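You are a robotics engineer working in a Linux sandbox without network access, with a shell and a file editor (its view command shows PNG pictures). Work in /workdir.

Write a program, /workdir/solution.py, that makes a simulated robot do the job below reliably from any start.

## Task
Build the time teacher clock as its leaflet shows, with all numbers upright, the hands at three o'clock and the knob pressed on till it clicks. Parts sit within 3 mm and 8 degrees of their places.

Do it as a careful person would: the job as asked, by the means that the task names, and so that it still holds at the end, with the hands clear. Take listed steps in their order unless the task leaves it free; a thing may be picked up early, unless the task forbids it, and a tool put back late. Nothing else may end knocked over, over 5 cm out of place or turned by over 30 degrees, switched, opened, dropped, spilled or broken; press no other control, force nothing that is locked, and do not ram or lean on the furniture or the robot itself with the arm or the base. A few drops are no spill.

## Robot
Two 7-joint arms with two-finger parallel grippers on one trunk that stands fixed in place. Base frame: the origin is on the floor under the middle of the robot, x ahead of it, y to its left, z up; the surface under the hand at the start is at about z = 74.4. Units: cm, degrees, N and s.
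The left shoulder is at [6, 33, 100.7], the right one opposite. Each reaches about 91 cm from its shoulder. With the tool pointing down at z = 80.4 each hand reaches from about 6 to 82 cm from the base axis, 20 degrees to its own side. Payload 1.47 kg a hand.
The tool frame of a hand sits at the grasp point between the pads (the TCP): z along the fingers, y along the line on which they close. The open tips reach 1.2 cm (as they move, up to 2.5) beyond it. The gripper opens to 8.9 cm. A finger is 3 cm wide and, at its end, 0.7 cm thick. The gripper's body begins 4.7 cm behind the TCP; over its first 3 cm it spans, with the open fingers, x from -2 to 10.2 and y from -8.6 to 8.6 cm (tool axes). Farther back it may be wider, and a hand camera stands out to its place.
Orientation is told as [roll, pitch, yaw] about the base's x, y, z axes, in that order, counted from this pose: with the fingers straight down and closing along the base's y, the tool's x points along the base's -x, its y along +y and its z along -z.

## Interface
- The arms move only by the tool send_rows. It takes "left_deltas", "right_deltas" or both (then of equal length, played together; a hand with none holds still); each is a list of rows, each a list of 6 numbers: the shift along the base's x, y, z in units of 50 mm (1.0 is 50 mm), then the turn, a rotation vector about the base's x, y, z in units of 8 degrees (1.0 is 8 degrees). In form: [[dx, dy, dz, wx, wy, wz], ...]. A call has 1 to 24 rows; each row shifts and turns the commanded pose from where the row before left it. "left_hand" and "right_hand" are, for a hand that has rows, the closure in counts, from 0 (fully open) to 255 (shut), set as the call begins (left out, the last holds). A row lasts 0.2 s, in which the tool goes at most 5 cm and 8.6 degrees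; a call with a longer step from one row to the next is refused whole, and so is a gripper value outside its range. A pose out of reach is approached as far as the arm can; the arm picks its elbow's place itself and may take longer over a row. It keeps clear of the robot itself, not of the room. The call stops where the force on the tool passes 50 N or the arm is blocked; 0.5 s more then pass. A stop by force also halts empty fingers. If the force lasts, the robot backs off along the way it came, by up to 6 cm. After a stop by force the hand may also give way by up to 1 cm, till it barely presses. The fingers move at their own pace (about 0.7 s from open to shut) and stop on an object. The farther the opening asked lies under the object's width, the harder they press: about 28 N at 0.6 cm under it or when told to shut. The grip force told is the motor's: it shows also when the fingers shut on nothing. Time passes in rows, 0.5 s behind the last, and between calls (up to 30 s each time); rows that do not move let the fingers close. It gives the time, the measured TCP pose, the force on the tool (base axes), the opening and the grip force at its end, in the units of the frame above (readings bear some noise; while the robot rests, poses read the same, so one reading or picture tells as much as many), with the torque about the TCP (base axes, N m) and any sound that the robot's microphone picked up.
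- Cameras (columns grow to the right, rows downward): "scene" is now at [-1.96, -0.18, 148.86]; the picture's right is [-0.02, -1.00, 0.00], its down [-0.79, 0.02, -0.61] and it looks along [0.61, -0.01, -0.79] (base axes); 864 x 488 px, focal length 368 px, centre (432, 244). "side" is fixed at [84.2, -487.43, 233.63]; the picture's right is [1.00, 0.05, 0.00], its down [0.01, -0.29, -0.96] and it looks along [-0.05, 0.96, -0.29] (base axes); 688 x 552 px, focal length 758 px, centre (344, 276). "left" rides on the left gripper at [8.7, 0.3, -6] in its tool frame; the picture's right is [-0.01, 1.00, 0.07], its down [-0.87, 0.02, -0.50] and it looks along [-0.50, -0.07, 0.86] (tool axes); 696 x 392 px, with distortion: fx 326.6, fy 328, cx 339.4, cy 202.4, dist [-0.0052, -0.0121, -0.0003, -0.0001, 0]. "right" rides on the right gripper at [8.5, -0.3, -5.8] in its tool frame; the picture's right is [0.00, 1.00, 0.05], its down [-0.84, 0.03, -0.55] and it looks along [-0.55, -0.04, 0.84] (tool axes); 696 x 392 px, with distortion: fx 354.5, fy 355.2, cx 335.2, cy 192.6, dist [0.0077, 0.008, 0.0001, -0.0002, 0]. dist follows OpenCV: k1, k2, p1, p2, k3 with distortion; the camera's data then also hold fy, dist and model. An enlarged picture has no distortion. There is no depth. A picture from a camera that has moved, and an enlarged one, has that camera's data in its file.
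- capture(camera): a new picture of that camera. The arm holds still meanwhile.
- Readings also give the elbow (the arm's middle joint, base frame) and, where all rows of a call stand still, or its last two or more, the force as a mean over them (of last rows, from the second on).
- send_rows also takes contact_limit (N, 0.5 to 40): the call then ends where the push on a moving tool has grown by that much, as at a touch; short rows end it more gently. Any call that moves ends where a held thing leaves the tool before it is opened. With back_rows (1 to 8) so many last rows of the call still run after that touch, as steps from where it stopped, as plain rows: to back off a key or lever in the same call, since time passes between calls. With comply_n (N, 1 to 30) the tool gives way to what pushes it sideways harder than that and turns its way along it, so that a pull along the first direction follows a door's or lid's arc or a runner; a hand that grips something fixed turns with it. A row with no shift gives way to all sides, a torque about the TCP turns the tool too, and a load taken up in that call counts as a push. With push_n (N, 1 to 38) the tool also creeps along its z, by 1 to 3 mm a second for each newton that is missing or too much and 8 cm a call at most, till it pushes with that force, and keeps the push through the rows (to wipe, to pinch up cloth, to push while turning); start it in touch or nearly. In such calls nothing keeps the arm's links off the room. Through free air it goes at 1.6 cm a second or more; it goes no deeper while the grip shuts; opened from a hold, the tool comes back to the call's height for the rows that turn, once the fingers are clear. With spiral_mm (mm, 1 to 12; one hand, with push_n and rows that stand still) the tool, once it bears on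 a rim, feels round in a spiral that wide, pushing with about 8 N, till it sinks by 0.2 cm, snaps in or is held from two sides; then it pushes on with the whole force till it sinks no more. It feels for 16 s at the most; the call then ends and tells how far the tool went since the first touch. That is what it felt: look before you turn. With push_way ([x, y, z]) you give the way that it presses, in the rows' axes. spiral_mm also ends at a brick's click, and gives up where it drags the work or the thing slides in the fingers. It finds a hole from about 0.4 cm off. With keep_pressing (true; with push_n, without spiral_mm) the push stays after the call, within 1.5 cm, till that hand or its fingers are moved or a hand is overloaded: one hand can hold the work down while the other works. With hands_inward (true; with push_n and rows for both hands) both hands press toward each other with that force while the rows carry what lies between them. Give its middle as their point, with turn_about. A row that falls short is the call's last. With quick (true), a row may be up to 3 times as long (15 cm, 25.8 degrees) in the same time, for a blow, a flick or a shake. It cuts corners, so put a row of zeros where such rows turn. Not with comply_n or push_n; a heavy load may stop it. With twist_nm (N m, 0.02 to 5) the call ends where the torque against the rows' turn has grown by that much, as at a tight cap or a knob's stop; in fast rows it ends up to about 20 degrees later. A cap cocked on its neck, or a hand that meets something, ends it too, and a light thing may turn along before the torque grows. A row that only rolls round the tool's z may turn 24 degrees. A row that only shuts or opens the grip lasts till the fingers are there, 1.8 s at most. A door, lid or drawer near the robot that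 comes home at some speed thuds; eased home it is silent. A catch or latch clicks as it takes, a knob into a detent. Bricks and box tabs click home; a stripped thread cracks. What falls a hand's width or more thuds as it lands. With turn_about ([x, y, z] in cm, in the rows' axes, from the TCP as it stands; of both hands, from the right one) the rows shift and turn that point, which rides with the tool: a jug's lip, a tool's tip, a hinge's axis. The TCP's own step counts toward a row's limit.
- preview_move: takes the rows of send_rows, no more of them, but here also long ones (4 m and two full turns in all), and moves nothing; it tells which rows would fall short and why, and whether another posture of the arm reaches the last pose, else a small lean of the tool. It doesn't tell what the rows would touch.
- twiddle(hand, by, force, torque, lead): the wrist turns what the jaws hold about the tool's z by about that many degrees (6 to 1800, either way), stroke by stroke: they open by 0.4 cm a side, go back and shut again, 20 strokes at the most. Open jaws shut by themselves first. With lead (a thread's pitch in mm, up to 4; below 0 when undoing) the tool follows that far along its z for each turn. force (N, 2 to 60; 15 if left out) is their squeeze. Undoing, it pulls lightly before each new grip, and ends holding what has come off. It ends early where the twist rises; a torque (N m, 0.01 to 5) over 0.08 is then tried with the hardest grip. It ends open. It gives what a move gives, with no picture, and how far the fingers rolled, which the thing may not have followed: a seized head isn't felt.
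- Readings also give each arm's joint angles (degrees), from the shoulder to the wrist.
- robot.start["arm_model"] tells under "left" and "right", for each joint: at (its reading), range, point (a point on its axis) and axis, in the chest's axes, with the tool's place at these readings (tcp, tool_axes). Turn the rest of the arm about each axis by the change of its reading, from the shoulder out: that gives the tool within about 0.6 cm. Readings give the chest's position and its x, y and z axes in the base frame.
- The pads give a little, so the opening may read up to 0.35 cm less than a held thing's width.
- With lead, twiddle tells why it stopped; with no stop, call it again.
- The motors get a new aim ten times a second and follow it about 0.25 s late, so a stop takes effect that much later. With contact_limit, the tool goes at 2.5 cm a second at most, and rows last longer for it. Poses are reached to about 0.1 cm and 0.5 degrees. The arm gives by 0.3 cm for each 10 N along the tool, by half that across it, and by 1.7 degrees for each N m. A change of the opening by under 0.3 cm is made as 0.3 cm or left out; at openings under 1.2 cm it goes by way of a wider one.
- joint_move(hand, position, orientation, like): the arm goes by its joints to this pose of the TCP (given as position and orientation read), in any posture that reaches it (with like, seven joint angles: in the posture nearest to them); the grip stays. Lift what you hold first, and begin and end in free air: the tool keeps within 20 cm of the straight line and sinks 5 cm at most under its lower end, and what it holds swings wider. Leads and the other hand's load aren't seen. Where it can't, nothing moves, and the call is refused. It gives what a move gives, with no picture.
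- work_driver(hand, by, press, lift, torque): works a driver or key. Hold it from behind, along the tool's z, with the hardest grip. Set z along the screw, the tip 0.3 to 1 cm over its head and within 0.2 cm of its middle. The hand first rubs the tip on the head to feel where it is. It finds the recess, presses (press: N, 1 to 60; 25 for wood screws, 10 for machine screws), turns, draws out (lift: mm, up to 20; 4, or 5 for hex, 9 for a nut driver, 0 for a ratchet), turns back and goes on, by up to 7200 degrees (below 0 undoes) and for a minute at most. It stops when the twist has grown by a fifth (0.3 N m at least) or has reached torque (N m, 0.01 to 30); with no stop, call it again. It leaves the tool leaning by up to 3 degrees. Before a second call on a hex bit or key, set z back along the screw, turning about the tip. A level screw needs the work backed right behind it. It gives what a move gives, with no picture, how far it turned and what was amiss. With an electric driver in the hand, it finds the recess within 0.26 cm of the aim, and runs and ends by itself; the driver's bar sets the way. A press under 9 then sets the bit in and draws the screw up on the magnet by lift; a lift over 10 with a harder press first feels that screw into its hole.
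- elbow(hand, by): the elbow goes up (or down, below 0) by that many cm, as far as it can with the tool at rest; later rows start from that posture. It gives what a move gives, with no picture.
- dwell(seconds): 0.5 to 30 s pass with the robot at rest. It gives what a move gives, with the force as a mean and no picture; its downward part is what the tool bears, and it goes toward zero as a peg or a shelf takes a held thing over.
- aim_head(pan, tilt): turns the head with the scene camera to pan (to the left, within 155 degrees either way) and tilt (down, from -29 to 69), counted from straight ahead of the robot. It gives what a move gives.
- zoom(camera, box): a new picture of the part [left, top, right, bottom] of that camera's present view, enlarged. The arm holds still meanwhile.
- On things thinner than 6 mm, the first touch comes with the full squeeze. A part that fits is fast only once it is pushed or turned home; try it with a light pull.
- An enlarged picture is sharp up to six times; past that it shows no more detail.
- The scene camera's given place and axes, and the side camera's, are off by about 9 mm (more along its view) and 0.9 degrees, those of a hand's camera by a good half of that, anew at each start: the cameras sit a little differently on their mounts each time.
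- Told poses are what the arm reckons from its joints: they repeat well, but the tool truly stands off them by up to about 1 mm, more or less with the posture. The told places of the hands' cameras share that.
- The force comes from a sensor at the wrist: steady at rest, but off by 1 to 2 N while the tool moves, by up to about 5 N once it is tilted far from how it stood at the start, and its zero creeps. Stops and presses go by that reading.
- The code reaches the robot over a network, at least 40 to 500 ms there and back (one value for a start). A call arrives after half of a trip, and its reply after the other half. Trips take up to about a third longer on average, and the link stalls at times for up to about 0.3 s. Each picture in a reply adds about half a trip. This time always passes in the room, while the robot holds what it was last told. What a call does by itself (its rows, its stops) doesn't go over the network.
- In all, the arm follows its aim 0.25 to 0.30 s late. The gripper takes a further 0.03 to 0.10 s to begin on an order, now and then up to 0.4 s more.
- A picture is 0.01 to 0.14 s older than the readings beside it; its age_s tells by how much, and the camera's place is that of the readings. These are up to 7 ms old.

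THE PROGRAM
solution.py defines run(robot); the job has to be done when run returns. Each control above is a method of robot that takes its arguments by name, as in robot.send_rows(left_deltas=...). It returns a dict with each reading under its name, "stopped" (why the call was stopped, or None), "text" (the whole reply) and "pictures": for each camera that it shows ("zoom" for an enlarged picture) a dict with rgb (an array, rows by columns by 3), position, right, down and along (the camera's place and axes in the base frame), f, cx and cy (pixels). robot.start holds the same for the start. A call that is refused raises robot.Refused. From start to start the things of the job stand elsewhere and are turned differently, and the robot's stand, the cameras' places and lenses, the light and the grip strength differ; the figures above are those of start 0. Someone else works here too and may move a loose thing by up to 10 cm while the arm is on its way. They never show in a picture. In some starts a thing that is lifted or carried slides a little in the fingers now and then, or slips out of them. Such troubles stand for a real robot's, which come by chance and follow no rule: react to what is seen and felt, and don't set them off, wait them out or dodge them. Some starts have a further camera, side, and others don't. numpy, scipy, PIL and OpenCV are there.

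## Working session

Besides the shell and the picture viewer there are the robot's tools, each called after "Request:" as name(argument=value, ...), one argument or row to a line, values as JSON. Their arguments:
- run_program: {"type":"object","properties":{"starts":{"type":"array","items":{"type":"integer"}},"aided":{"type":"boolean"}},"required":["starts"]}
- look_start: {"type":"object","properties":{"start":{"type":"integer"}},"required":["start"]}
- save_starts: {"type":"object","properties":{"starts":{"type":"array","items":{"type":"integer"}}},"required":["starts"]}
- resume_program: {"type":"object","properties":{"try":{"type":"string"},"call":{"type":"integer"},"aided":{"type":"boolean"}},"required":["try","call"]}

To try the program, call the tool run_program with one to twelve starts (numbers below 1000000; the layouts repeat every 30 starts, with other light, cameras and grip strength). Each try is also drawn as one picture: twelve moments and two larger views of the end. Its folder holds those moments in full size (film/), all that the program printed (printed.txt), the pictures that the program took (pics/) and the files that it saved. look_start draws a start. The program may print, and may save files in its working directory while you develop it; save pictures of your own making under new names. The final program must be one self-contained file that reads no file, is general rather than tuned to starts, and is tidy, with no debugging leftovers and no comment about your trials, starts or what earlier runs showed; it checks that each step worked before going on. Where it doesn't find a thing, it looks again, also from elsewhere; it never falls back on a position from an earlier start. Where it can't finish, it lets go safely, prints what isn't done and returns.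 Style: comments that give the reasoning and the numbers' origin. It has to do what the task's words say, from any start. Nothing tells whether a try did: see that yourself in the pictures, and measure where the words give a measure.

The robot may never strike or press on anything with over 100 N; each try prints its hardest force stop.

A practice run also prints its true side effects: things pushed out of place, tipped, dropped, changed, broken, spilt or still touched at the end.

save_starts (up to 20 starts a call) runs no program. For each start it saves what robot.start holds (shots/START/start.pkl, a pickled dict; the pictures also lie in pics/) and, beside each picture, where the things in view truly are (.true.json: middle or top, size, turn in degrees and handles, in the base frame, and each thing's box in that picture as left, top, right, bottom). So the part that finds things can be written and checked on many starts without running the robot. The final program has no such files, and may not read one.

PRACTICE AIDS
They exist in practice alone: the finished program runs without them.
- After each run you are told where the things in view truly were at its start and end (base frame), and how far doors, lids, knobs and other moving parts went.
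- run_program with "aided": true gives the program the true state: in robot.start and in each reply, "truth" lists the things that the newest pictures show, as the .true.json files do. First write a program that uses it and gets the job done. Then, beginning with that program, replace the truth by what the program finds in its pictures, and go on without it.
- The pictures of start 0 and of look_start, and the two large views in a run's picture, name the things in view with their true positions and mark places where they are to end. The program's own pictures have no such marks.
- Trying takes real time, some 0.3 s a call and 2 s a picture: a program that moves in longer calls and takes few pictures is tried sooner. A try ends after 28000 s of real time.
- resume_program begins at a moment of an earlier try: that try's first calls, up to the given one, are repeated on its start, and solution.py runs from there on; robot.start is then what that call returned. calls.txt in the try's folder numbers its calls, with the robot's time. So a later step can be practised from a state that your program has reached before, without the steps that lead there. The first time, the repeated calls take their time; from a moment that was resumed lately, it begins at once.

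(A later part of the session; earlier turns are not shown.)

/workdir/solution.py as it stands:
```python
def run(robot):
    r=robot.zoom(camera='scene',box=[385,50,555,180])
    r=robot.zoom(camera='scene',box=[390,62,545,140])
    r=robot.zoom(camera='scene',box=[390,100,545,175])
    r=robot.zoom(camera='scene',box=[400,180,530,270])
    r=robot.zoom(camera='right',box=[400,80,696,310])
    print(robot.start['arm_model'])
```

View /workdir/runs/003_start0/pics/001_zoom.png

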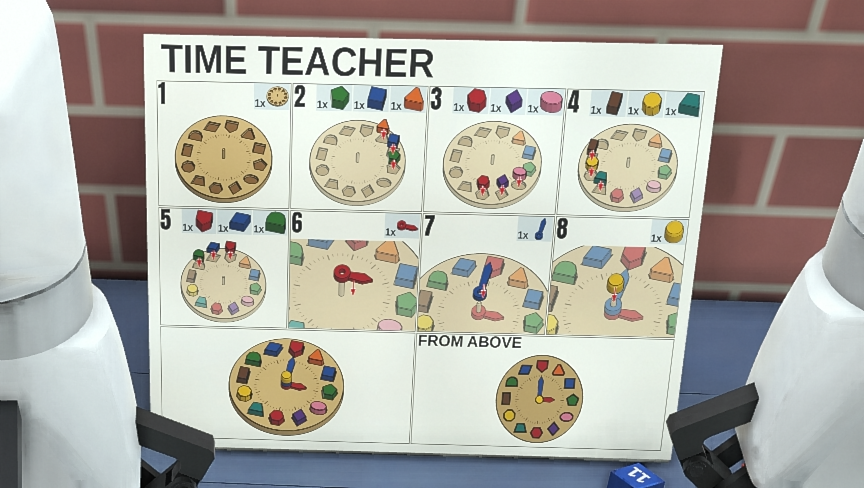

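View /workdir/runs/003_start0/pics/002_zoom.png

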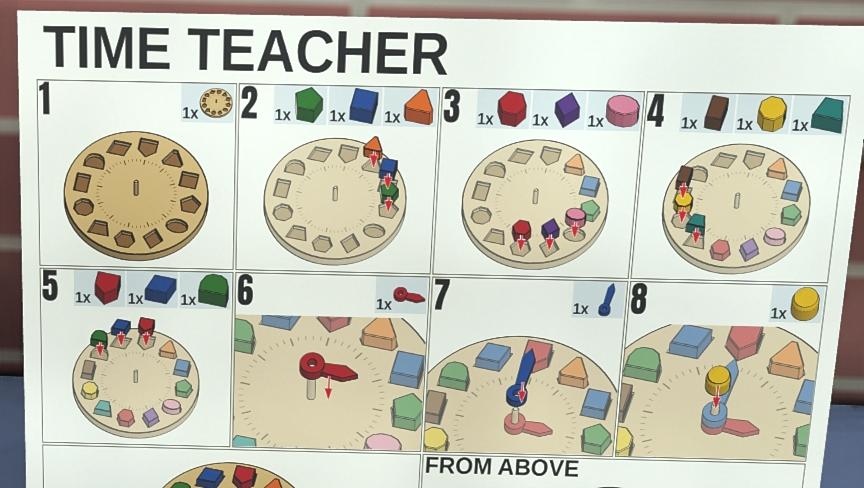

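View /workdir/runs/003_start0/pics/003_zoom.png

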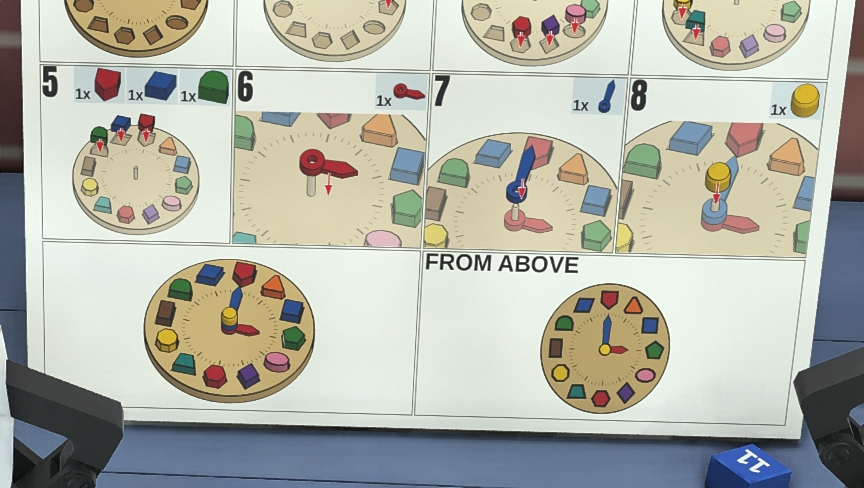

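View /workdir/runs/003_start0/pics/004_zoom.png

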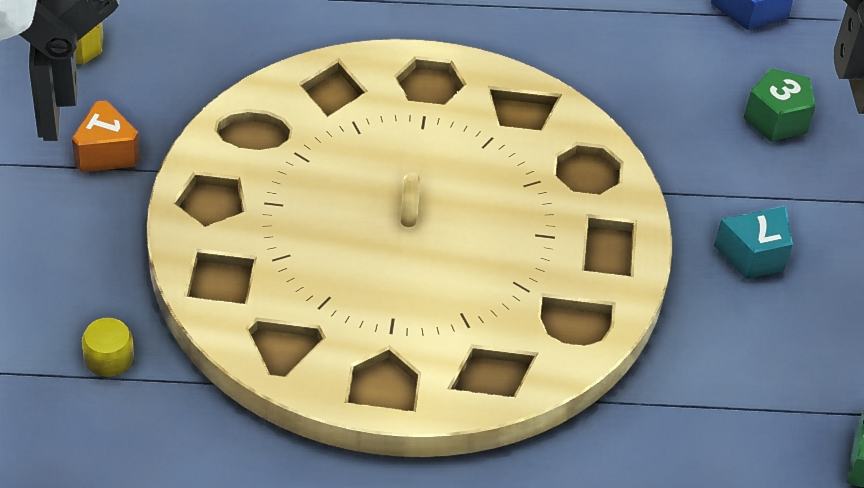

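View /workdir/runs/003_start0/pics/005_zoom.png

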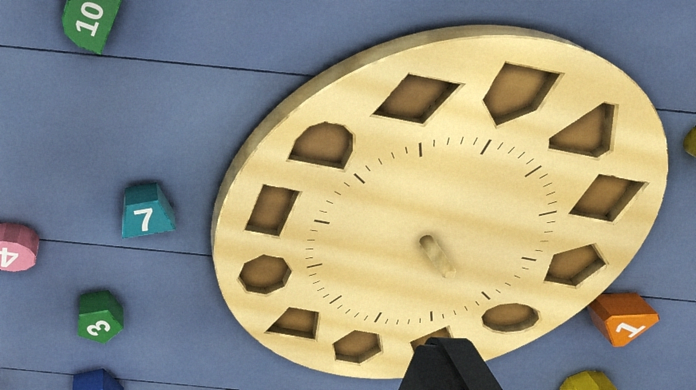

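```bash
cd /workdir; cat shots/0/pics/000_scene.true.json | head -c 1500; echo; python3 - <<'E'
import json,pickle,glob
from PIL import Image
import numpy as np
for s in range(20):
    d={}
    for f in glob.glob(f'shots/{s}/pics/*.true.json'):
        j=json.load(open(f))
        for t in (j if isinstance(j,list) else j['things']): d[t['name']]=t
    st=pickle.load(open(f'shots/{s}/start.pkl','rb'))
    print(s,len(d),st['left_position'],st['right_position'],st['head pan, tilt'],st['chest position'],[(k,v['rgb'].shape,v['f']) for k,v in st['pictures'].items()])
    print('   ',[(k.replace('number ','').replace(' block',''),t['centre'],t['size'],t['yaw'],t['tilt']) for k,t in d.items() if 'number' not in k or t['tilt']])
for k in range(2):
    W=Image.new('RGB',(1728,488*5))
    for i in range(10):
        W.paste(Image.open(f'shots/{k*10+i}/pics/000_scene.png'),(864*(i%2),488*(i//2)))
    W.save(f'pics/m{k}.png')
E
```

```text
{"time_s": 0.0, "things": [{"name": "wooden clock face", "centre": [61.7, -8.5, 77.0], "size": [25.6, 25.6, 5.2], "yaw": 80.0, "tilt": 0, "foot_top_z": [74.4, 79.6], "box": [413, 187, 509, 264]}, {"name": "number one block", "centre": [68.3, 6.2, 75.5], "size": [3.4, 2.9, 2.2], "yaw": 156.0, "tilt": 0, "foot_top_z": [74.4, 76.6], "box": [399, 199, 411, 212]}, {"name": "number two block", "centre": [68.6, 30.4, 75.5], "size": [2.7, 2.7, 2.2], "yaw": -70.0, "tilt": 0, "foot_top_z": [74.4, 76.6], "box": [312, 200, 325, 214]}, {"name": "number three block", "centre": [70.1, -28.7, 75.5], "size": [3.3, 3.2, 2.2], "yaw": -147.0, "tilt": 0, "foot_top_z": [74.4, 76.6], "box": [523, 193, 536, 206]}, {"name": "number four block", "centre": [63.9, -34.4, 75.5], "size": [3.6, 2.4, 2.2], "yaw": -98.0, "tilt": 0, "foot_top_z": [74.4, 76.6], "box": [548, 209, 563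, 221]}, {"name": "number five block", "centre": [75.8, 22.0, 75.5], "size": [3.2, 3.8, 2.2], "yaw": 53.0, "tilt": 0, "foot_top_z": [74.4, 76.6]}, {"name": "number six block", "centre": [78.4, -38.3, 75.5], "size": [3.4, 2.9, 2.2], "yaw": 176.0, "tilt": 0, "foot_top_z": [74.4, 76.6]}, {"name": "number seven block", "centre": [60.6, -25.8, 75.5], "size": [3.4, 2.4, 2.2], "yaw": 104.0, "tilt": 0, "foot_top_z": [74.4, 76.6], "box": [517, 218, 532, 231]}, {"name": "number eight block", "centre": [76.5, 8.4, 75.5], "size": [3.0, 3.0, 2.2], "yaw": -48.0, "tilt": 0, "foot_top_z": [74.4, 76.6]}, {"name": "number nine block", "centre": [35.8
0 16 [48.58, 11.46, 99.13] [47.96, -27.29, 100.5] [-1.2, 52.5] [-0.0, 0.01, 100.7] [('scene', (488, 864, 3), 368.1), ('right', (392, 696, 3), 354.5), ('left', (392, 696, 3), 326.6), ('side', (552, 688, 3), 758.3)]
    [('wooden clock face', [61.7, -8.5, 77.0], [25.6, 25.6, 5.2], 80.0, 0), ('short clock hand', [59.2, -43.2, 74.9], [2.4, 5.8, 1.0], 71.0, 0), ('long clock hand', [65.2, 16.9, 74.9], [2.4, 8.0, 1.0], -104.0, 0), ('centre knob', [55.3, 6.1, 75.4], [2.4, 2.4, 1.9], 26.0, 0)]
1 16 [40.86, 21.78, 104.6] [44.64, -12.08, 103.1] [6.1, 53.9] [-0.02, -0.02, 100.7] [('scene', (488, 864, 3), 313.8), ('right', (392, 696, 3), 398.0), ('left', (392, 696, 3), 342.7)]
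    [('wooden clock face', [59.4, 7.9, 76.8], [25.6, 25.6, 5.2], -100.0, 0), ('short clock hand', [47.3, 27.2, 74.7], [2.4, 5.8, 1.0], -115.0, 0), ('long clock hand', [57.4, -11.4, 74.7], [2.4, 8.0, 1.0], -62.0, 0), ('centre knob', [67.9, -8.1, 75.2], [2.4, 2.4, 1.9], -151.0, 0)]
2 16 [46.79, 25.72, 98.58] [42.82, -17.55, 100.5] [-2.3, 52.8] [-0.01, -0.0, 100.69] [('scene', (488, 864, 3), 310.4), ('right', (392, 696, 3), 317.8), ('left', (392, 696, 3), 335.6)]
    [('wooden clock face', [46.7, 2.3, 76.0], [25.6, 25.6, 5.2], -3.0, 0), ('short clock hand', [51.5, -21.6, 73.9], [2.4, 5.8, 1.0], 52.0, 0), ('long clock hand', [61.6, 22.0, 73.9], [2.4, 8.0, 1.0], 37.0, 0), ('centre knob', [80.2, -0.8, 74.4], [2.4, 2.4, 1.9], -138.0, 0)]
3 16 [45.1, 10.46, 103.37] [51.24, -30.58, 97.52] [-2.5, 54.0] [0.01, -0.0, 100.69] [('scene', (488, 864, 3), 381.9), ('right', (392, 696, 3), 342.2), ('left', (392, 696, 3), 342.5)]
    [('wooden clock face', [68.0, 3.2, 76.0], [25.6, 25.6, 5.2], -110.0, 0), ('short clock hand', [60.6, -33.5, 73.9], [2.4, 5.8, 1.0], -157.0, 0), ('long clock hand', [50.2, 35.3, 73.9], [2.4, 8.0, 1.0], 20.0, 0), ('centre knob', [80.9, 34.8, 74.4], [2.4, 2.4, 1.9], -69.0, 0)]
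4 16 [39.99, 23.19, 105.78] [38.43, -7.43, 108.75] [-3.0, 54.5] [0.01, 0.01, 100.7] [('scene', (488, 864, 3), 307.6), ('right', (392, 696, 3), 358.8), ('left', (392, 696, 3), 362.1), ('side', (552, 688, 3), 758.3)]
    [('wooden clock face', [63.8, -1.4, 76.6], [25.6, 25.6, 5.2], -79.0, 0), ('short clock hand', [34.4, -3.1, 74.5], [2.4, 5.8, 1.0], -117.0, 0), ('long clock hand', [63.8, 42.1, 74.5], [2.4, 8.0, 1.0], -176.0, 0), ('centre knob', [42.7, 33.0, 74.9], [2.4, 2.4, 1.9], -89.0, 0)]
5 16 [46.96, 36.01, 100.62] [38.11, -8.96, 106.52] [3.8, 52.2] [0.01, -0.02, 100.71] [('scene', (488, 864, 3), 292.7), ('right', (392, 696, 3), 319.1), ('left', (392, 696, 3), 373.8)]
    [('wooden clock face', [65.2, 10.5, 76.1], [25.6, 25.6, 5.2], -94.0, 0), ('short clock hand', [65.4, -33.6, 74.0], [2.4, 5.8, 1.0], -112.0, 0), ('long clock hand', [66.3, 44.7, 74.0], [2.4, 8.0, 1.0], -138.0, 0), ('centre knob', [76.5, 36.0, 74.4], [2.4, 2.4, 1.9], -127.0, 0)]
6 16 [44.11, 14.1, 102.71] [48.75, -28.2, 100.1] [-2.3, 53.3] [0.01, -0.0, 100.69] [('scene', (488, 864, 3), 396.9), ('right', (392, 696, 3), 379.4), ('left', (392, 696, 3), 344.4)]
    [('wooden clock face', [60.5, -3.2, 76.5], [25.6, 25.6, 5.2], -81.0, 0), ('short clock hand', [50.2, 30.0, 74.4], [2.4, 5.8, 1.0], -62.0, 0), ('long clock hand', [45.2, -37.7, 74.4], [2.4, 8.0, 1.0], 57.0, 0), ('centre knob', [60.8, 37.6, 74.8], [2.4, 2.4, 1.9], -41.0, 0)]
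7 16 [44.18, 22.29, 104.51] [43.75, -15.16, 106.68] [-7.2, 52.2] [-0.0, 0.01, 100.71] [('scene', (488, 864, 3), 381.6), ('right', (392, 696, 3), 320.6), ('left', (392, 696, 3), 379.6), ('side', (552, 688, 3), 758.3)]
    [('wooden clock face', [62.0, 0.8, 77.1], [25.6, 25.6, 5.2], 172.0, 0), ('short clock hand', [40.6, 31.7, 75.0], [2.4, 5.8, 1.0], 101.0, 0), ('long clock hand', [50.6, -48.3, 75.0], [2.4, 8.0, 1.0], 146.0, 0), ('centre knob', [48.8, -26.8, 75.4], [2.4, 2.4, 1.9], 136.0, 0)]
8 16 [41.28, 20.95, 105.2] [37.5, -11.08, 108.52] [3.5, 50.4] [-0.01, -0.01, 100.7] [('scene', (488, 864, 3), 301.8), ('right', (392, 696, 3), 380.7), ('left', (392, 696, 3), 361.7)]
    [('wooden clock face', [68.7, 4.0, 77.3], [25.6, 25.6, 5.2], -76.0, 0), ('short clock hand', [64.4, -31.0, 75.2], [2.4, 5.8, 1.0], 118.0, 0), ('long clock hand', [74.4, 31.2, 75.2], [2.4, 8.0, 1.0], -141.0, 0), ('centre knob', [71.7, -15.4, 75.7], [2.4, 2.4, 1.9], 163.0, 0)]
9 16 [38.64, 6.42, 107.75] [48.81, -35.1, 100.37] [-4.1, 50.5] [0.0, 0.0, 100.7] [('scene', (488, 864, 3), 332.1), ('right', (392, 696, 3), 362.0), ('left', (392, 696, 3), 334.1)]
    [('wooden clock face', [63.1, -12.8, 77.0], [25.6, 25.6, 5.2], -82.0, 0), ('short clock hand', [42.2, -41.4, 74.9], [2.4, 5.8, 1.0], -115.0, 0), ('long clock hand', [63.0, 27.7, 74.9], [2.4, 8.0, 1.0], -124.0, 0), ('centre knob', [57.6, 3.5, 75.4], [2.4, 2.4, 1.9], -140.0, 0)]
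10 16 [41.13, 21.2, 102.19] [44.26, -13.48, 105.85] [10.0, 50.8] [-0.02, -0.01, 100.71] [('scene', (488, 864, 3), 375.8), ('right', (392, 696, 3), 364.2), ('left', (392, 696, 3), 321.3)]
    [('wooden clock face', [61.1, 3.6, 76.5], [25.6, 25.6, 5.2], -89.0, 0), ('short clock hand', [58.1, -38.3, 74.4], [2.4, 5.8, 1.0], 106.0, 0), ('long clock hand', [51.8, 49.1, 74.4], [2.4, 8.0, 1.0], 1.0, 0), ('centre knob', [72.5, -20.3, 74.9], [2.4, 2.4, 1.9], -136.0, 0)]
11 16 [48.56, 39.16, 101.2] [38.84, -5.44, 107.5] [0.6, 50.7] [-0.01, 0.0, 100.69] [('scene', (488, 864, 3), 297.6), ('right', (392, 696, 3), 348.1), ('left', (392, 696, 3), 379.4)]
    [('wooden clock face', [66.1, -8.0, 77.5], [25.6, 25.6, 5.2], -98.0, 0), ('short clock hand', [54.2, 22.7, 75.4], [2.4, 5.8, 1.0], 118.0, 0), ('long clock hand', [68.0, -25.3, 75.4], [2.4, 8.0, 1.0], 61.0, 0), ('centre knob', [63.2, 17.9, 75.8], [2.4, 2.4, 1.9], -24.0, 0)]
12 16 [43.69, 15.23, 101.26] [56.05, -25.31, 97.82] [-8.4, 53.4] [-0.0, -0.02, 100.7] [('scene', (488, 864, 3), 327.5), ('right', (392, 696, 3), 320.2), ('left', (392, 696, 3), 385.6)]
    [('wooden clock face', [60.9, -1.2, 75.9], [25.6, 25.6, 5.2], -90.0, 0), ('short clock hand', [54.1, 22.2, 73.8], [2.4, 5.8, 1.0], 146.0, 0), ('long clock hand', [58.7, -49.1, 73.8], [2.4, 8.0, 1.0], 29.0, 0), ('centre knob', [75.1, 26.0, 74.2], [2.4, 2.4, 1.9], -133.0, 0)]
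13 16 [38.14, 32.07, 106.95] [44.94, -11.16, 99.87] [-0.2, 50.8] [0.01, -0.0, 100.69] [('scene', (488, 864, 3), 327.1), ('right', (392, 696, 3), 351.8), ('left', (392, 696, 3), 328.5), ('side', (552, 688, 3), 758.3)]
    [('wooden clock face', [66.9, 10.8, 77.5], [25.6, 25.6, 5.2], -89.0, 0), ('short clock hand', [51.0, -30.6, 75.4], [2.4, 5.8, 1.0], -176.0, 0), ('long clock hand', [67.5, 49.7, 75.4], [2.4, 8.0, 1.0], -93.0, 0), ('centre knob', [65.7, 33.5, 75.8], [2.4, 2.4, 1.9], -144.0, 0)]
14 16 [41.35, 20.86, 108.64] [41.7, -20.17, 101.87] [4.1, 50.9] [-0.01, -0.0, 100.71] [('scene', (488, 864, 3), 397.1), ('right', (392, 696, 3), 334.8), ('left', (392, 696, 3), 346.8)]
    [('wooden clock face', [62.1, 2.1, 76.7], [25.6, 25.6, 5.2], -77.0, 0), ('short clock hand', [53.4, 46.4, 74.6], [2.4, 5.8, 1.0], -155.0, 0), ('long clock hand', [73.2, -23.4, 74.6], [2.4, 8.0, 1.0], 158.0, 0), ('centre knob', [77.0, 25.3, 75.1], [2.4, 2.4, 1.9], 88.0, 0)]
15 16 [44.12, 13.86, 104.83] [41.62, -20.19, 102.03] [-1.9, 53.2] [-0.0, -0.01, 100.7] [('scene', (488, 864, 3), 332.8), ('right', (392, 696, 3), 399.8), ('left', (392, 696, 3), 384.1)]
    [('wooden clock face', [56.2, -5.2, 75.6], [25.6, 25.6, 5.2], -90.0, 0), ('short clock hand', [34.2, 3.7, 73.5], [2.4, 5.8, 1.0], 81.0, 0), ('long clock hand', [68.0, -54.0, 73.5], [2.4, 8.0, 1.0], -59.0, 0), ('centre knob', [85.4, -33.2, 74.0], [2.4, 2.4, 1.9], 1.0, 0)]
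16 16 [45.22, 9.45, 104.62] [56.03, -25.83, 100.57] [-6.2, 56.6] [0.0, -0.02, 100.7] [('scene', (488, 864, 3), 370.2), ('right', (392, 696, 3), 313.9), ('left', (392, 696, 3), 344.1)]
    [('wooden clock face', [40.0, -10.4, 76.0], [25.6, 25.6, 5.2], -169.0, 0), ('short clock hand', [50.9, 24.9, 73.9], [2.4, 5.8, 1.0], -142.0, 0), ('long clock hand', [53.4, -37.9, 73.9], [2.4, 8.0, 1.0], 144.0, 0), ('centre knob', [37.0, 19.5, 74.3], [2.4, 2.4, 1.9], -54.0, 0)]
17 16 [43.69, 15.19, 99.47] [43.95, -14.49, 103.61] [-6.2, 53.2] [-0.02, 0.0, 100.69] [('scene', (488, 864, 3), 326.2), ('right', (392, 696, 3), 340.4), ('left', (392, 696, 3), 368.1)]
    [('wooden clock face', [63.7, 5.8, 76.1], [25.6, 25.6, 5.2], -77.0, 0), ('short clock hand', [42.0, 34.4, 74.0], [2.4, 5.8, 1.0], 79.0, 0), ('long clock hand', [67.5, -38.7, 74.0], [2.4, 8.0, 1.0], -134.0, 0), ('centre knob', [36.7, 4.6, 74.4], [2.4, 2.4, 1.9], -17.0, 0)]
18 16 [42.46, 18.55, 104.47] [43.48, -15.84, 99.83] [-4.5, 53.8] [-0.01, 0.0, 100.69] [('scene', (488, 864, 3), 332.9), ('right', (392, 696, 3), 335.8), ('left', (392, 696, 3), 341.6), ('side', (552, 688, 3), 758.3)]
    [('wooden clock face', [58.2, 5.2, 77.4], [25.6, 25.6, 5.2], -172.0, 0), ('short clock hand', [52.9, -43.1, 75.3], [2.4, 5.8, 1.0], 60.0, 0), ('long clock hand', [63.8, 31.0, 75.3], [2.4, 8.0, 1.0], -50.0, 0), ('centre knob', [58.8, -18.6, 75.8], [2.4, 2.4, 1.9], -32.0, 0)]
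19 16 [42.76, 17.61, 105.91] [44.71, -24.59, 102.01] [-1.0, 53.1] [-0.01, 0.01, 100.7] [('scene', (488, 864, 3), 393.2), ('right', (392, 696, 3), 390.6), ('left', (392, 696, 3), 357.3), ('side', (552, 688, 3), 758.3)]
    [('wooden clock face', [66.2, 4.5, 77.3], [25.6, 25.6, 5.2], 78.0, 0), ('short clock hand', [57.3, -14.6, 75.2], [2.4, 5.8, 1.0], 11.0, 0), ('long clock hand', [40.9, 14.1, 75.2], [2.4, 8.0, 1.0], 61.0, 0), ('centre knob', [65.0, -39.9, 75.6], [2.4, 2.4, 1.9], 54.0, 0)]
```

View /workdir/pics/m0.png

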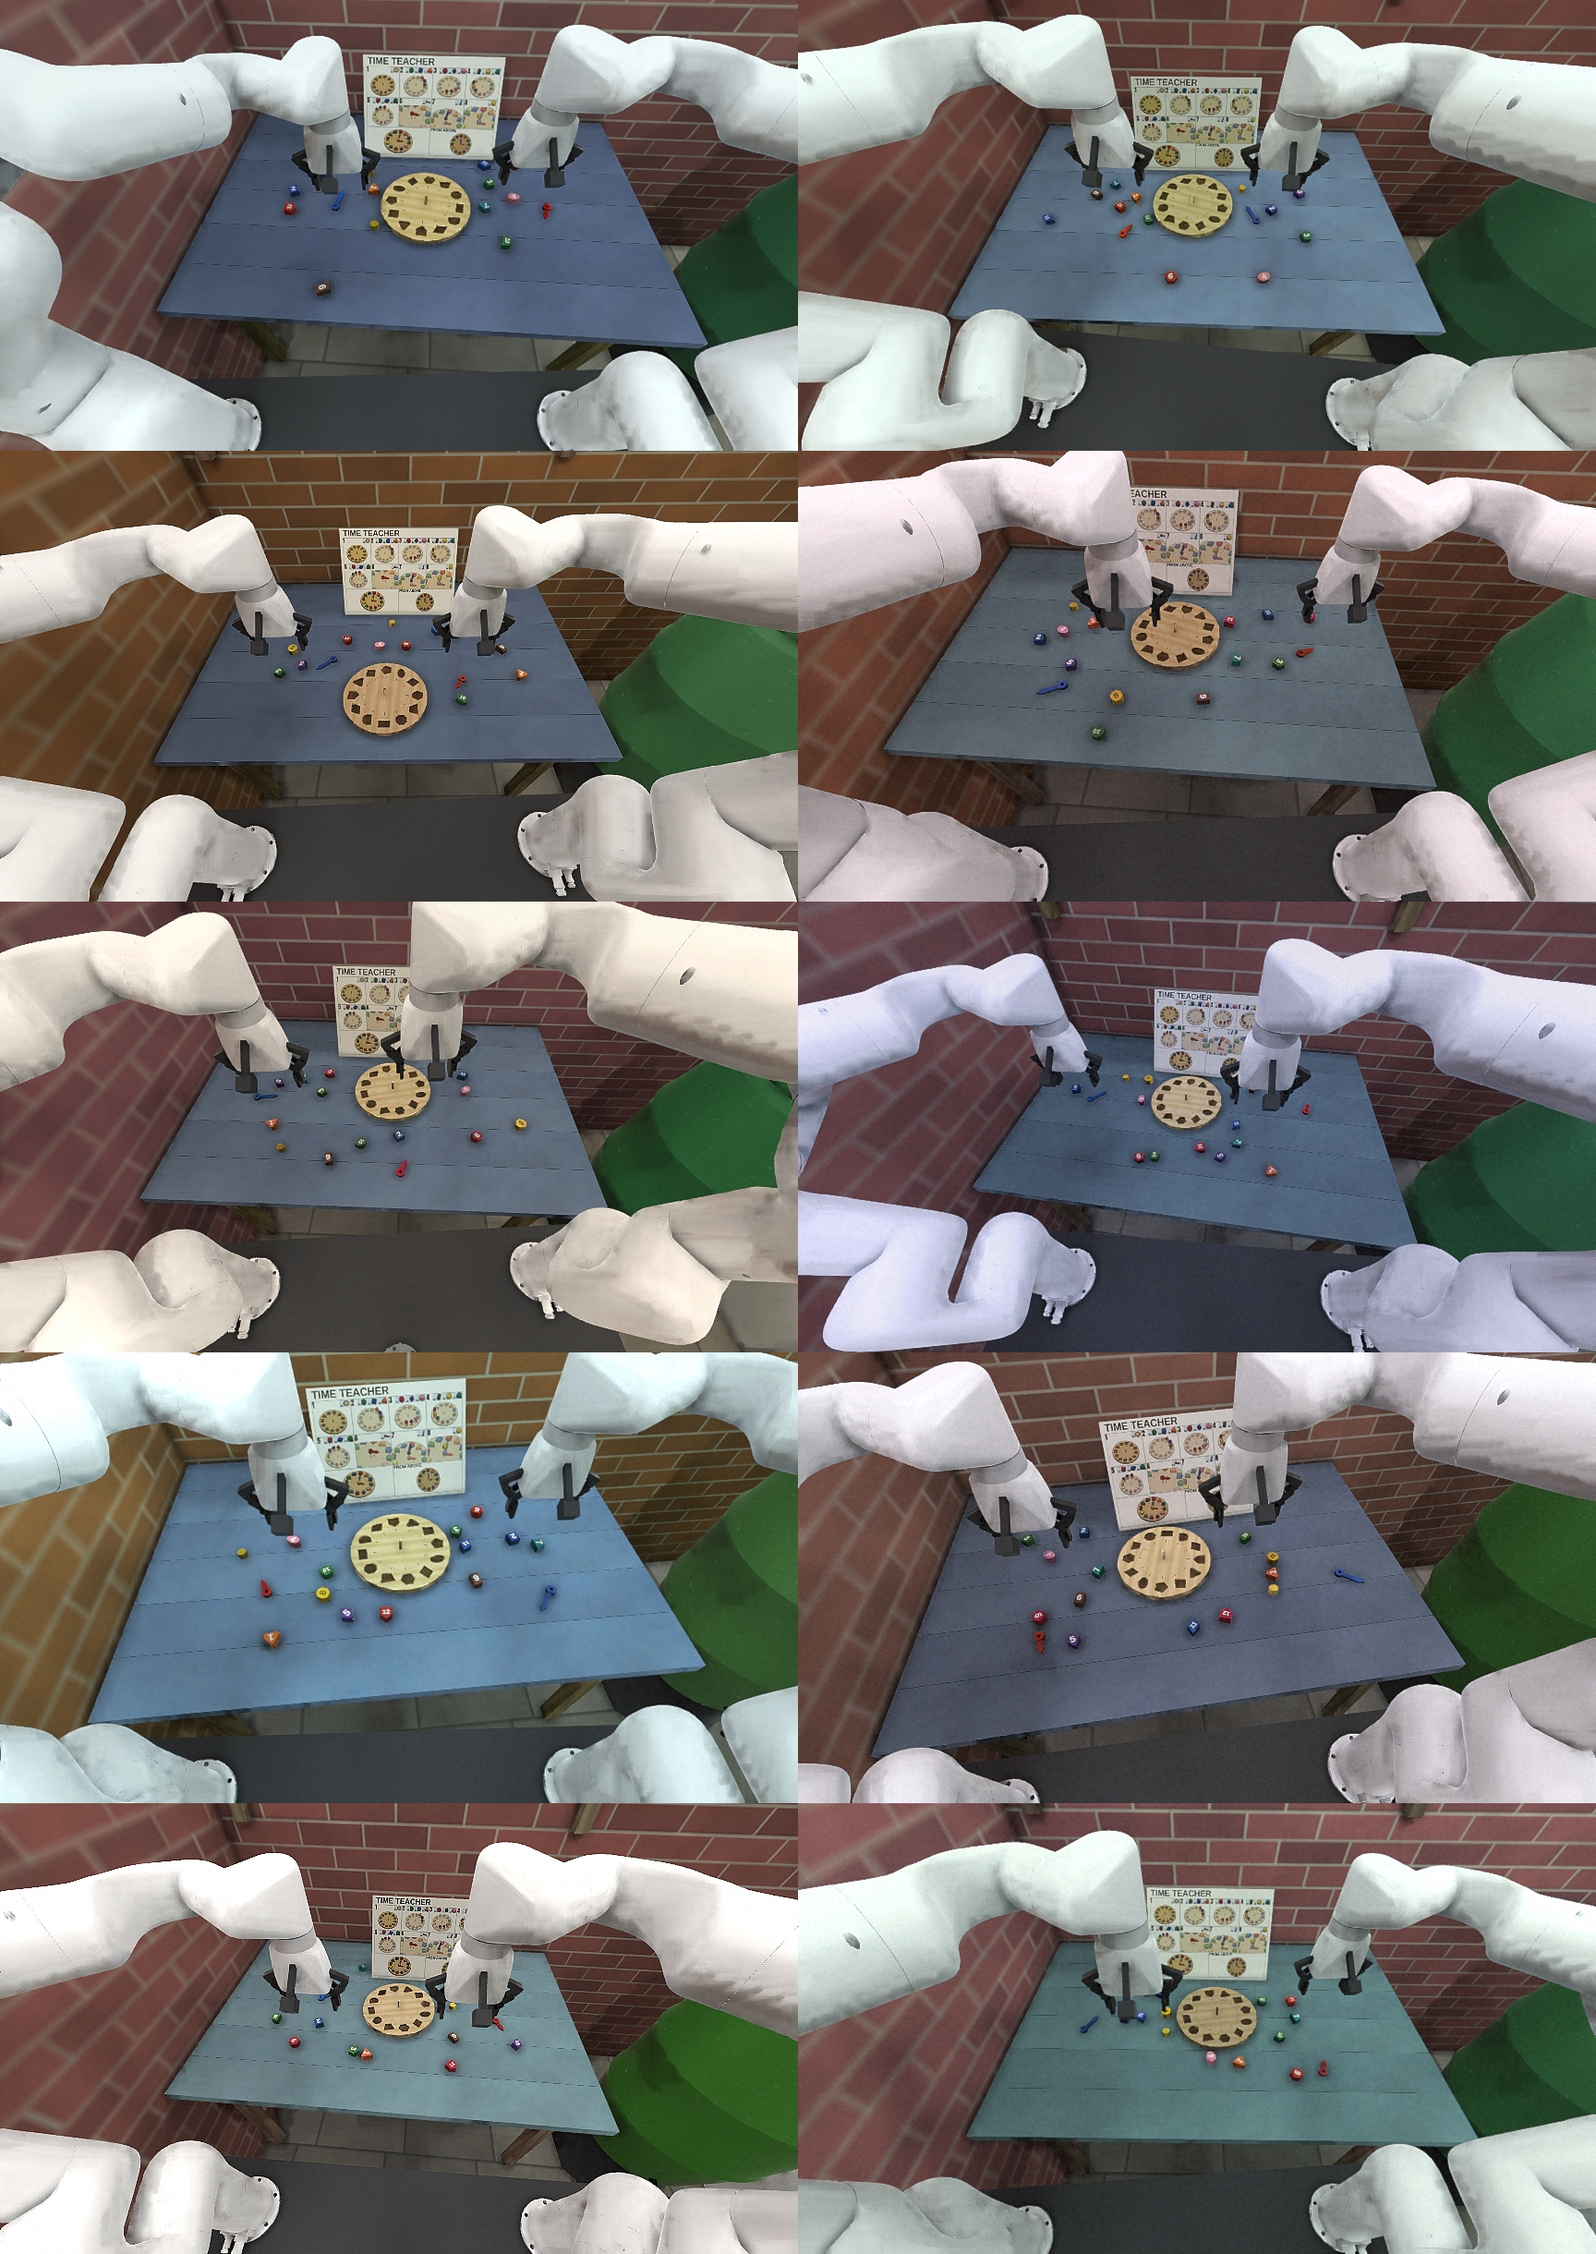

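View /workdir/pics/m1.png

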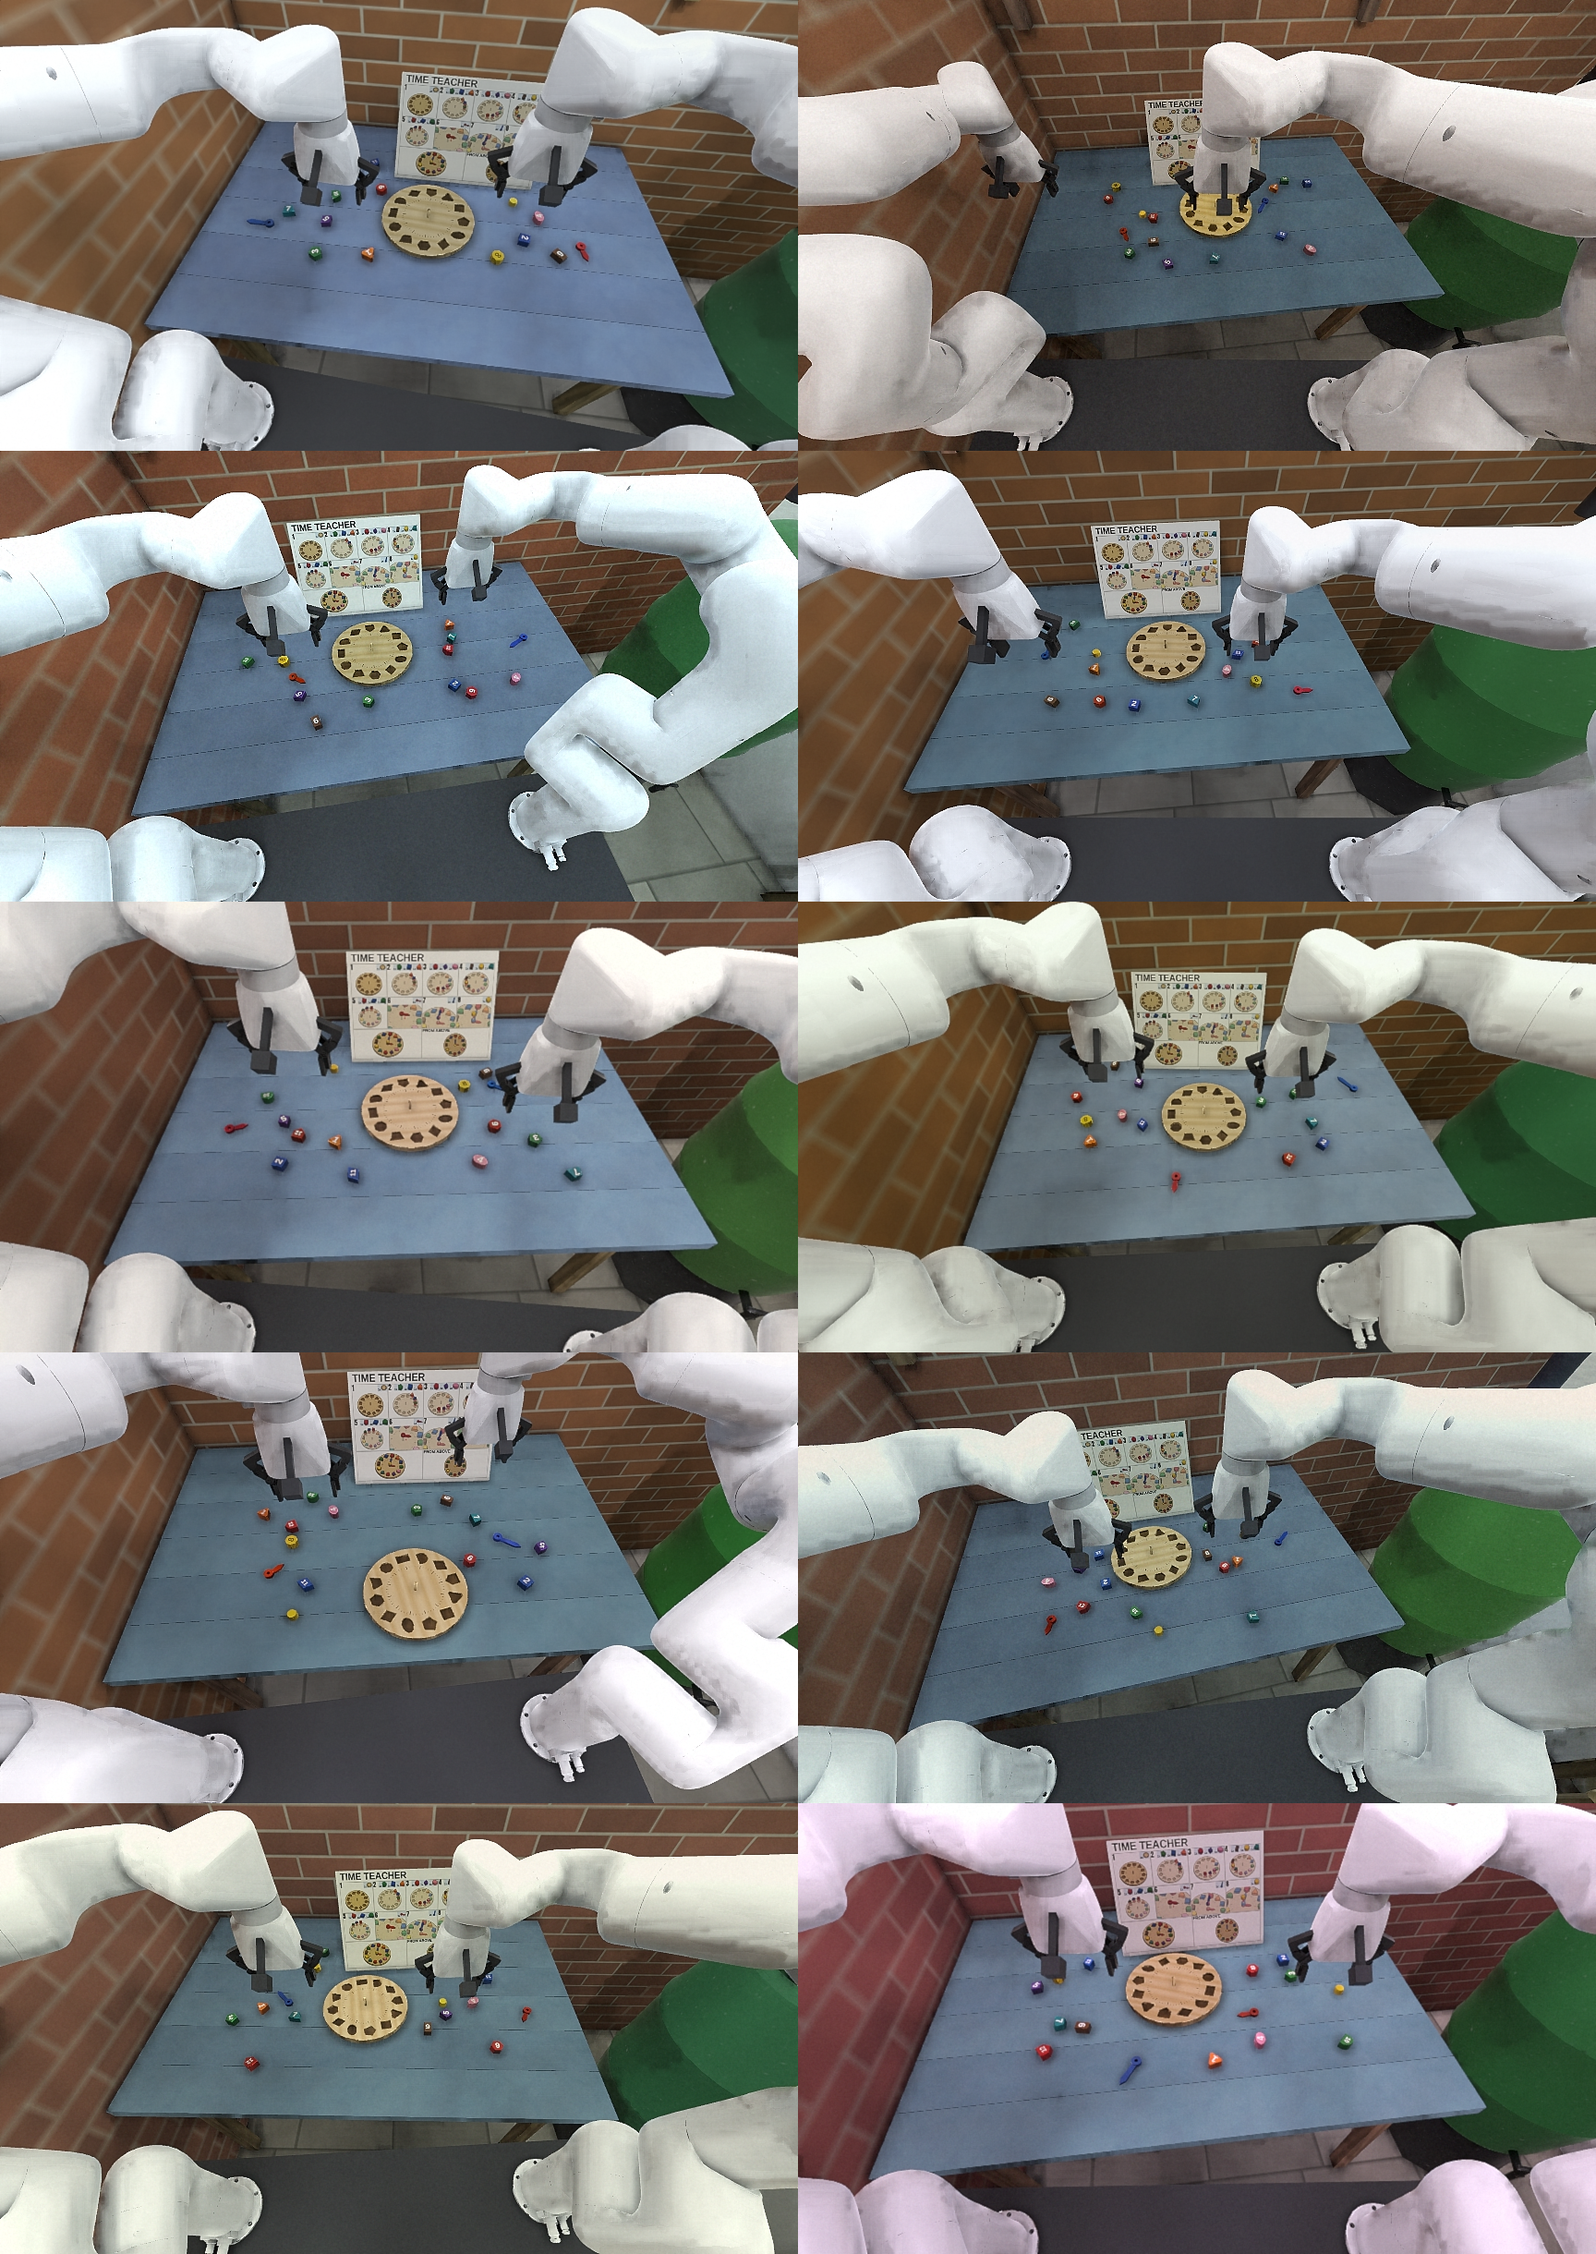

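```bash
cd /workdir; mkdir -p dev; cat > dev/base0.py <<'E'
import numpy as np, pickle, json
from scipy.spatial.transform import Rotation as Rot
from scipy.optimize import least_squares
R0=np.diag([-1.,1.,-1.])
def tool_R(rpy): return Rot.from_euler('xyz',rpy,degrees=True).as_matrix()@R0
def rpy_of(R): return Rot.from_matrix(R@R0).as_euler('xyz',degrees=True)
class Arm:
    def __init__(s,robot,side):
        s.robot=robot;s.side=side;s.r=robot.start;s.m=robot.start['arm_model'][side]
        s.chest=np.array(robot.start['chest position'])
    def g(s,k): return np.array(s.r[s.side+'_'+k])
    @property
    def p(s): return s.g('position')
    @property
    def R(s): return tool_R(s.g('orientation'))
    def fk(s,q):
        m=s.m;R=np.eye(3);t=np.zeros(3)
        for a,p,d in zip(m['axis'],m['point'],np.radians(np.array(q)-m['at'])):
            Rj=Rot.from_rotvec(np.array(a)*d).as_matrix();p=np.array(p)
            t=t+R@(p-Rj@p);R=R@Rj
        return R@m['tcp']+t+s.chest,R@np.array(m['tool_axes']).T
    def ik(s,p,R):
        sh=np.array(s.m['point'][0]);d=np.array(p)-sh
        head=np.degrees(np.arctan2(d[1],d[0]));sg=s.m['axis'][0][2]
        yaw=rpy_of(R)[2]
        q7=(sg*(head-yaw)+180+180)%360-180
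        def f(x):
            pp,RR=s.fk(np.insert(x,2,0))
            return np.r_[pp-p,30*Rot.from_matrix(RR@R.T).as_rotvec()]
        o=least_squares(f,[sg*head,20,100,0,60,q7])
        return np.insert(o.x,2,0),np.linalg.norm(o.fun)
    def jm(s,p,rpy):
        q,e=s.ik(p,tool_R(rpy))
        t=s.r['time_s']
        try:
            s.r=s.robot.joint_move(hand=s.side,position=list(map(float,p)),orientation=list(map(float,rpy)),like=list(map(float,q)))
        except s.robot.Refused as ex:
            print('REFUSED',p,rpy,q.round(),ex);return False
        print('jm',np.round(p,2),rpy,'like',q.round(),round(e,2),'->',s.st());return True
    def st(s): return f"t{s.r['time_s']} p{s.p} o{s.g('orientation')} q{s.g('joint angles')} el{s.g('elbow')} F{s.g('force')} gap{s.g('finger_gap')} gf{s.g('finger_force')} {s.r['stopped']}"
    def line(s,p,R=None,step=3,hand=None,**kw):
        d=np.array(p)-s.p;w=np.zeros(3) if R is None else Rot.from_matrix(R@s.R.T).as_rotvec(degrees=True)
        n=max(1,int(np.ceil(max(np.linalg.norm(d)/step,np.linalg.norm(w)/8))))
        rows=[list(np.r_[d/5,w/8]/n)]*n
        if hand is not None: kw[s.side+'_hand']=hand
        for i in range(0,n,24):
            s.r=s.robot.send_rows(**{s.side+'_deltas':rows[i:i+24]},**kw)
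            if s.r['stopped']:break
        print('line',np.round(p,2),'->',s.st())
    def grip(s,c):
        s.r=s.robot.send_rows(**{s.side+'_deltas':[[0]*6],s.side+'_hand':c});print('grip',c,s.st())
E
cat dev/base0.py > solution.py; cat >> solution.py <<'E'
def run(robot):
    L=Arm(robot,'left');A=Arm(robot,'right')
    T={t['name']:t for t in robot.start['truth']}
    L.jm([28,36,104],[0,0,25])
    A.jm([28,-36,104],[0,0,-25])
    robot.capture(camera='scene')
    A.jm([40,-25,85],[0,0,-10])
    for c in [0,80,130,160,190,220,255]:
        A.grip(c)
        A.line([40,-25,77.6])
        A.line([40,-25,75],step=0.12,contact_limit=3)
        if c==0: print(A.r['text'])
        A.r=robot.dwell(seconds=0.5);print(A.st())
        A.line([40,-25,78])
        if c in(0,160,255): robot.capture(camera='right')
    A.grip(0)
    A.line([40,-25,95])
    c=np.array(T['wooden clock face']['centre']);c[2]=76.4
    for yaw in [0,-60,-120,-180,-240,-300]:
        R=tool_R([0,15,yaw]);cam=R@[8.5,0,-5.8];al=R@[-.55,0,.84]
        p=c-al*28-cam
        if A.jm(p,[0,15,yaw]):
            robot.zoom(camera='right',box=[0,0,696,392])
    A.line([50,-25,95],tool_R([0,0,60]))
    A.line([75,-35,90]);A.line([45,0,90]);A.line([40,-45,90]);A.line([50,-25,95])
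E
```

```text
(no output)
```

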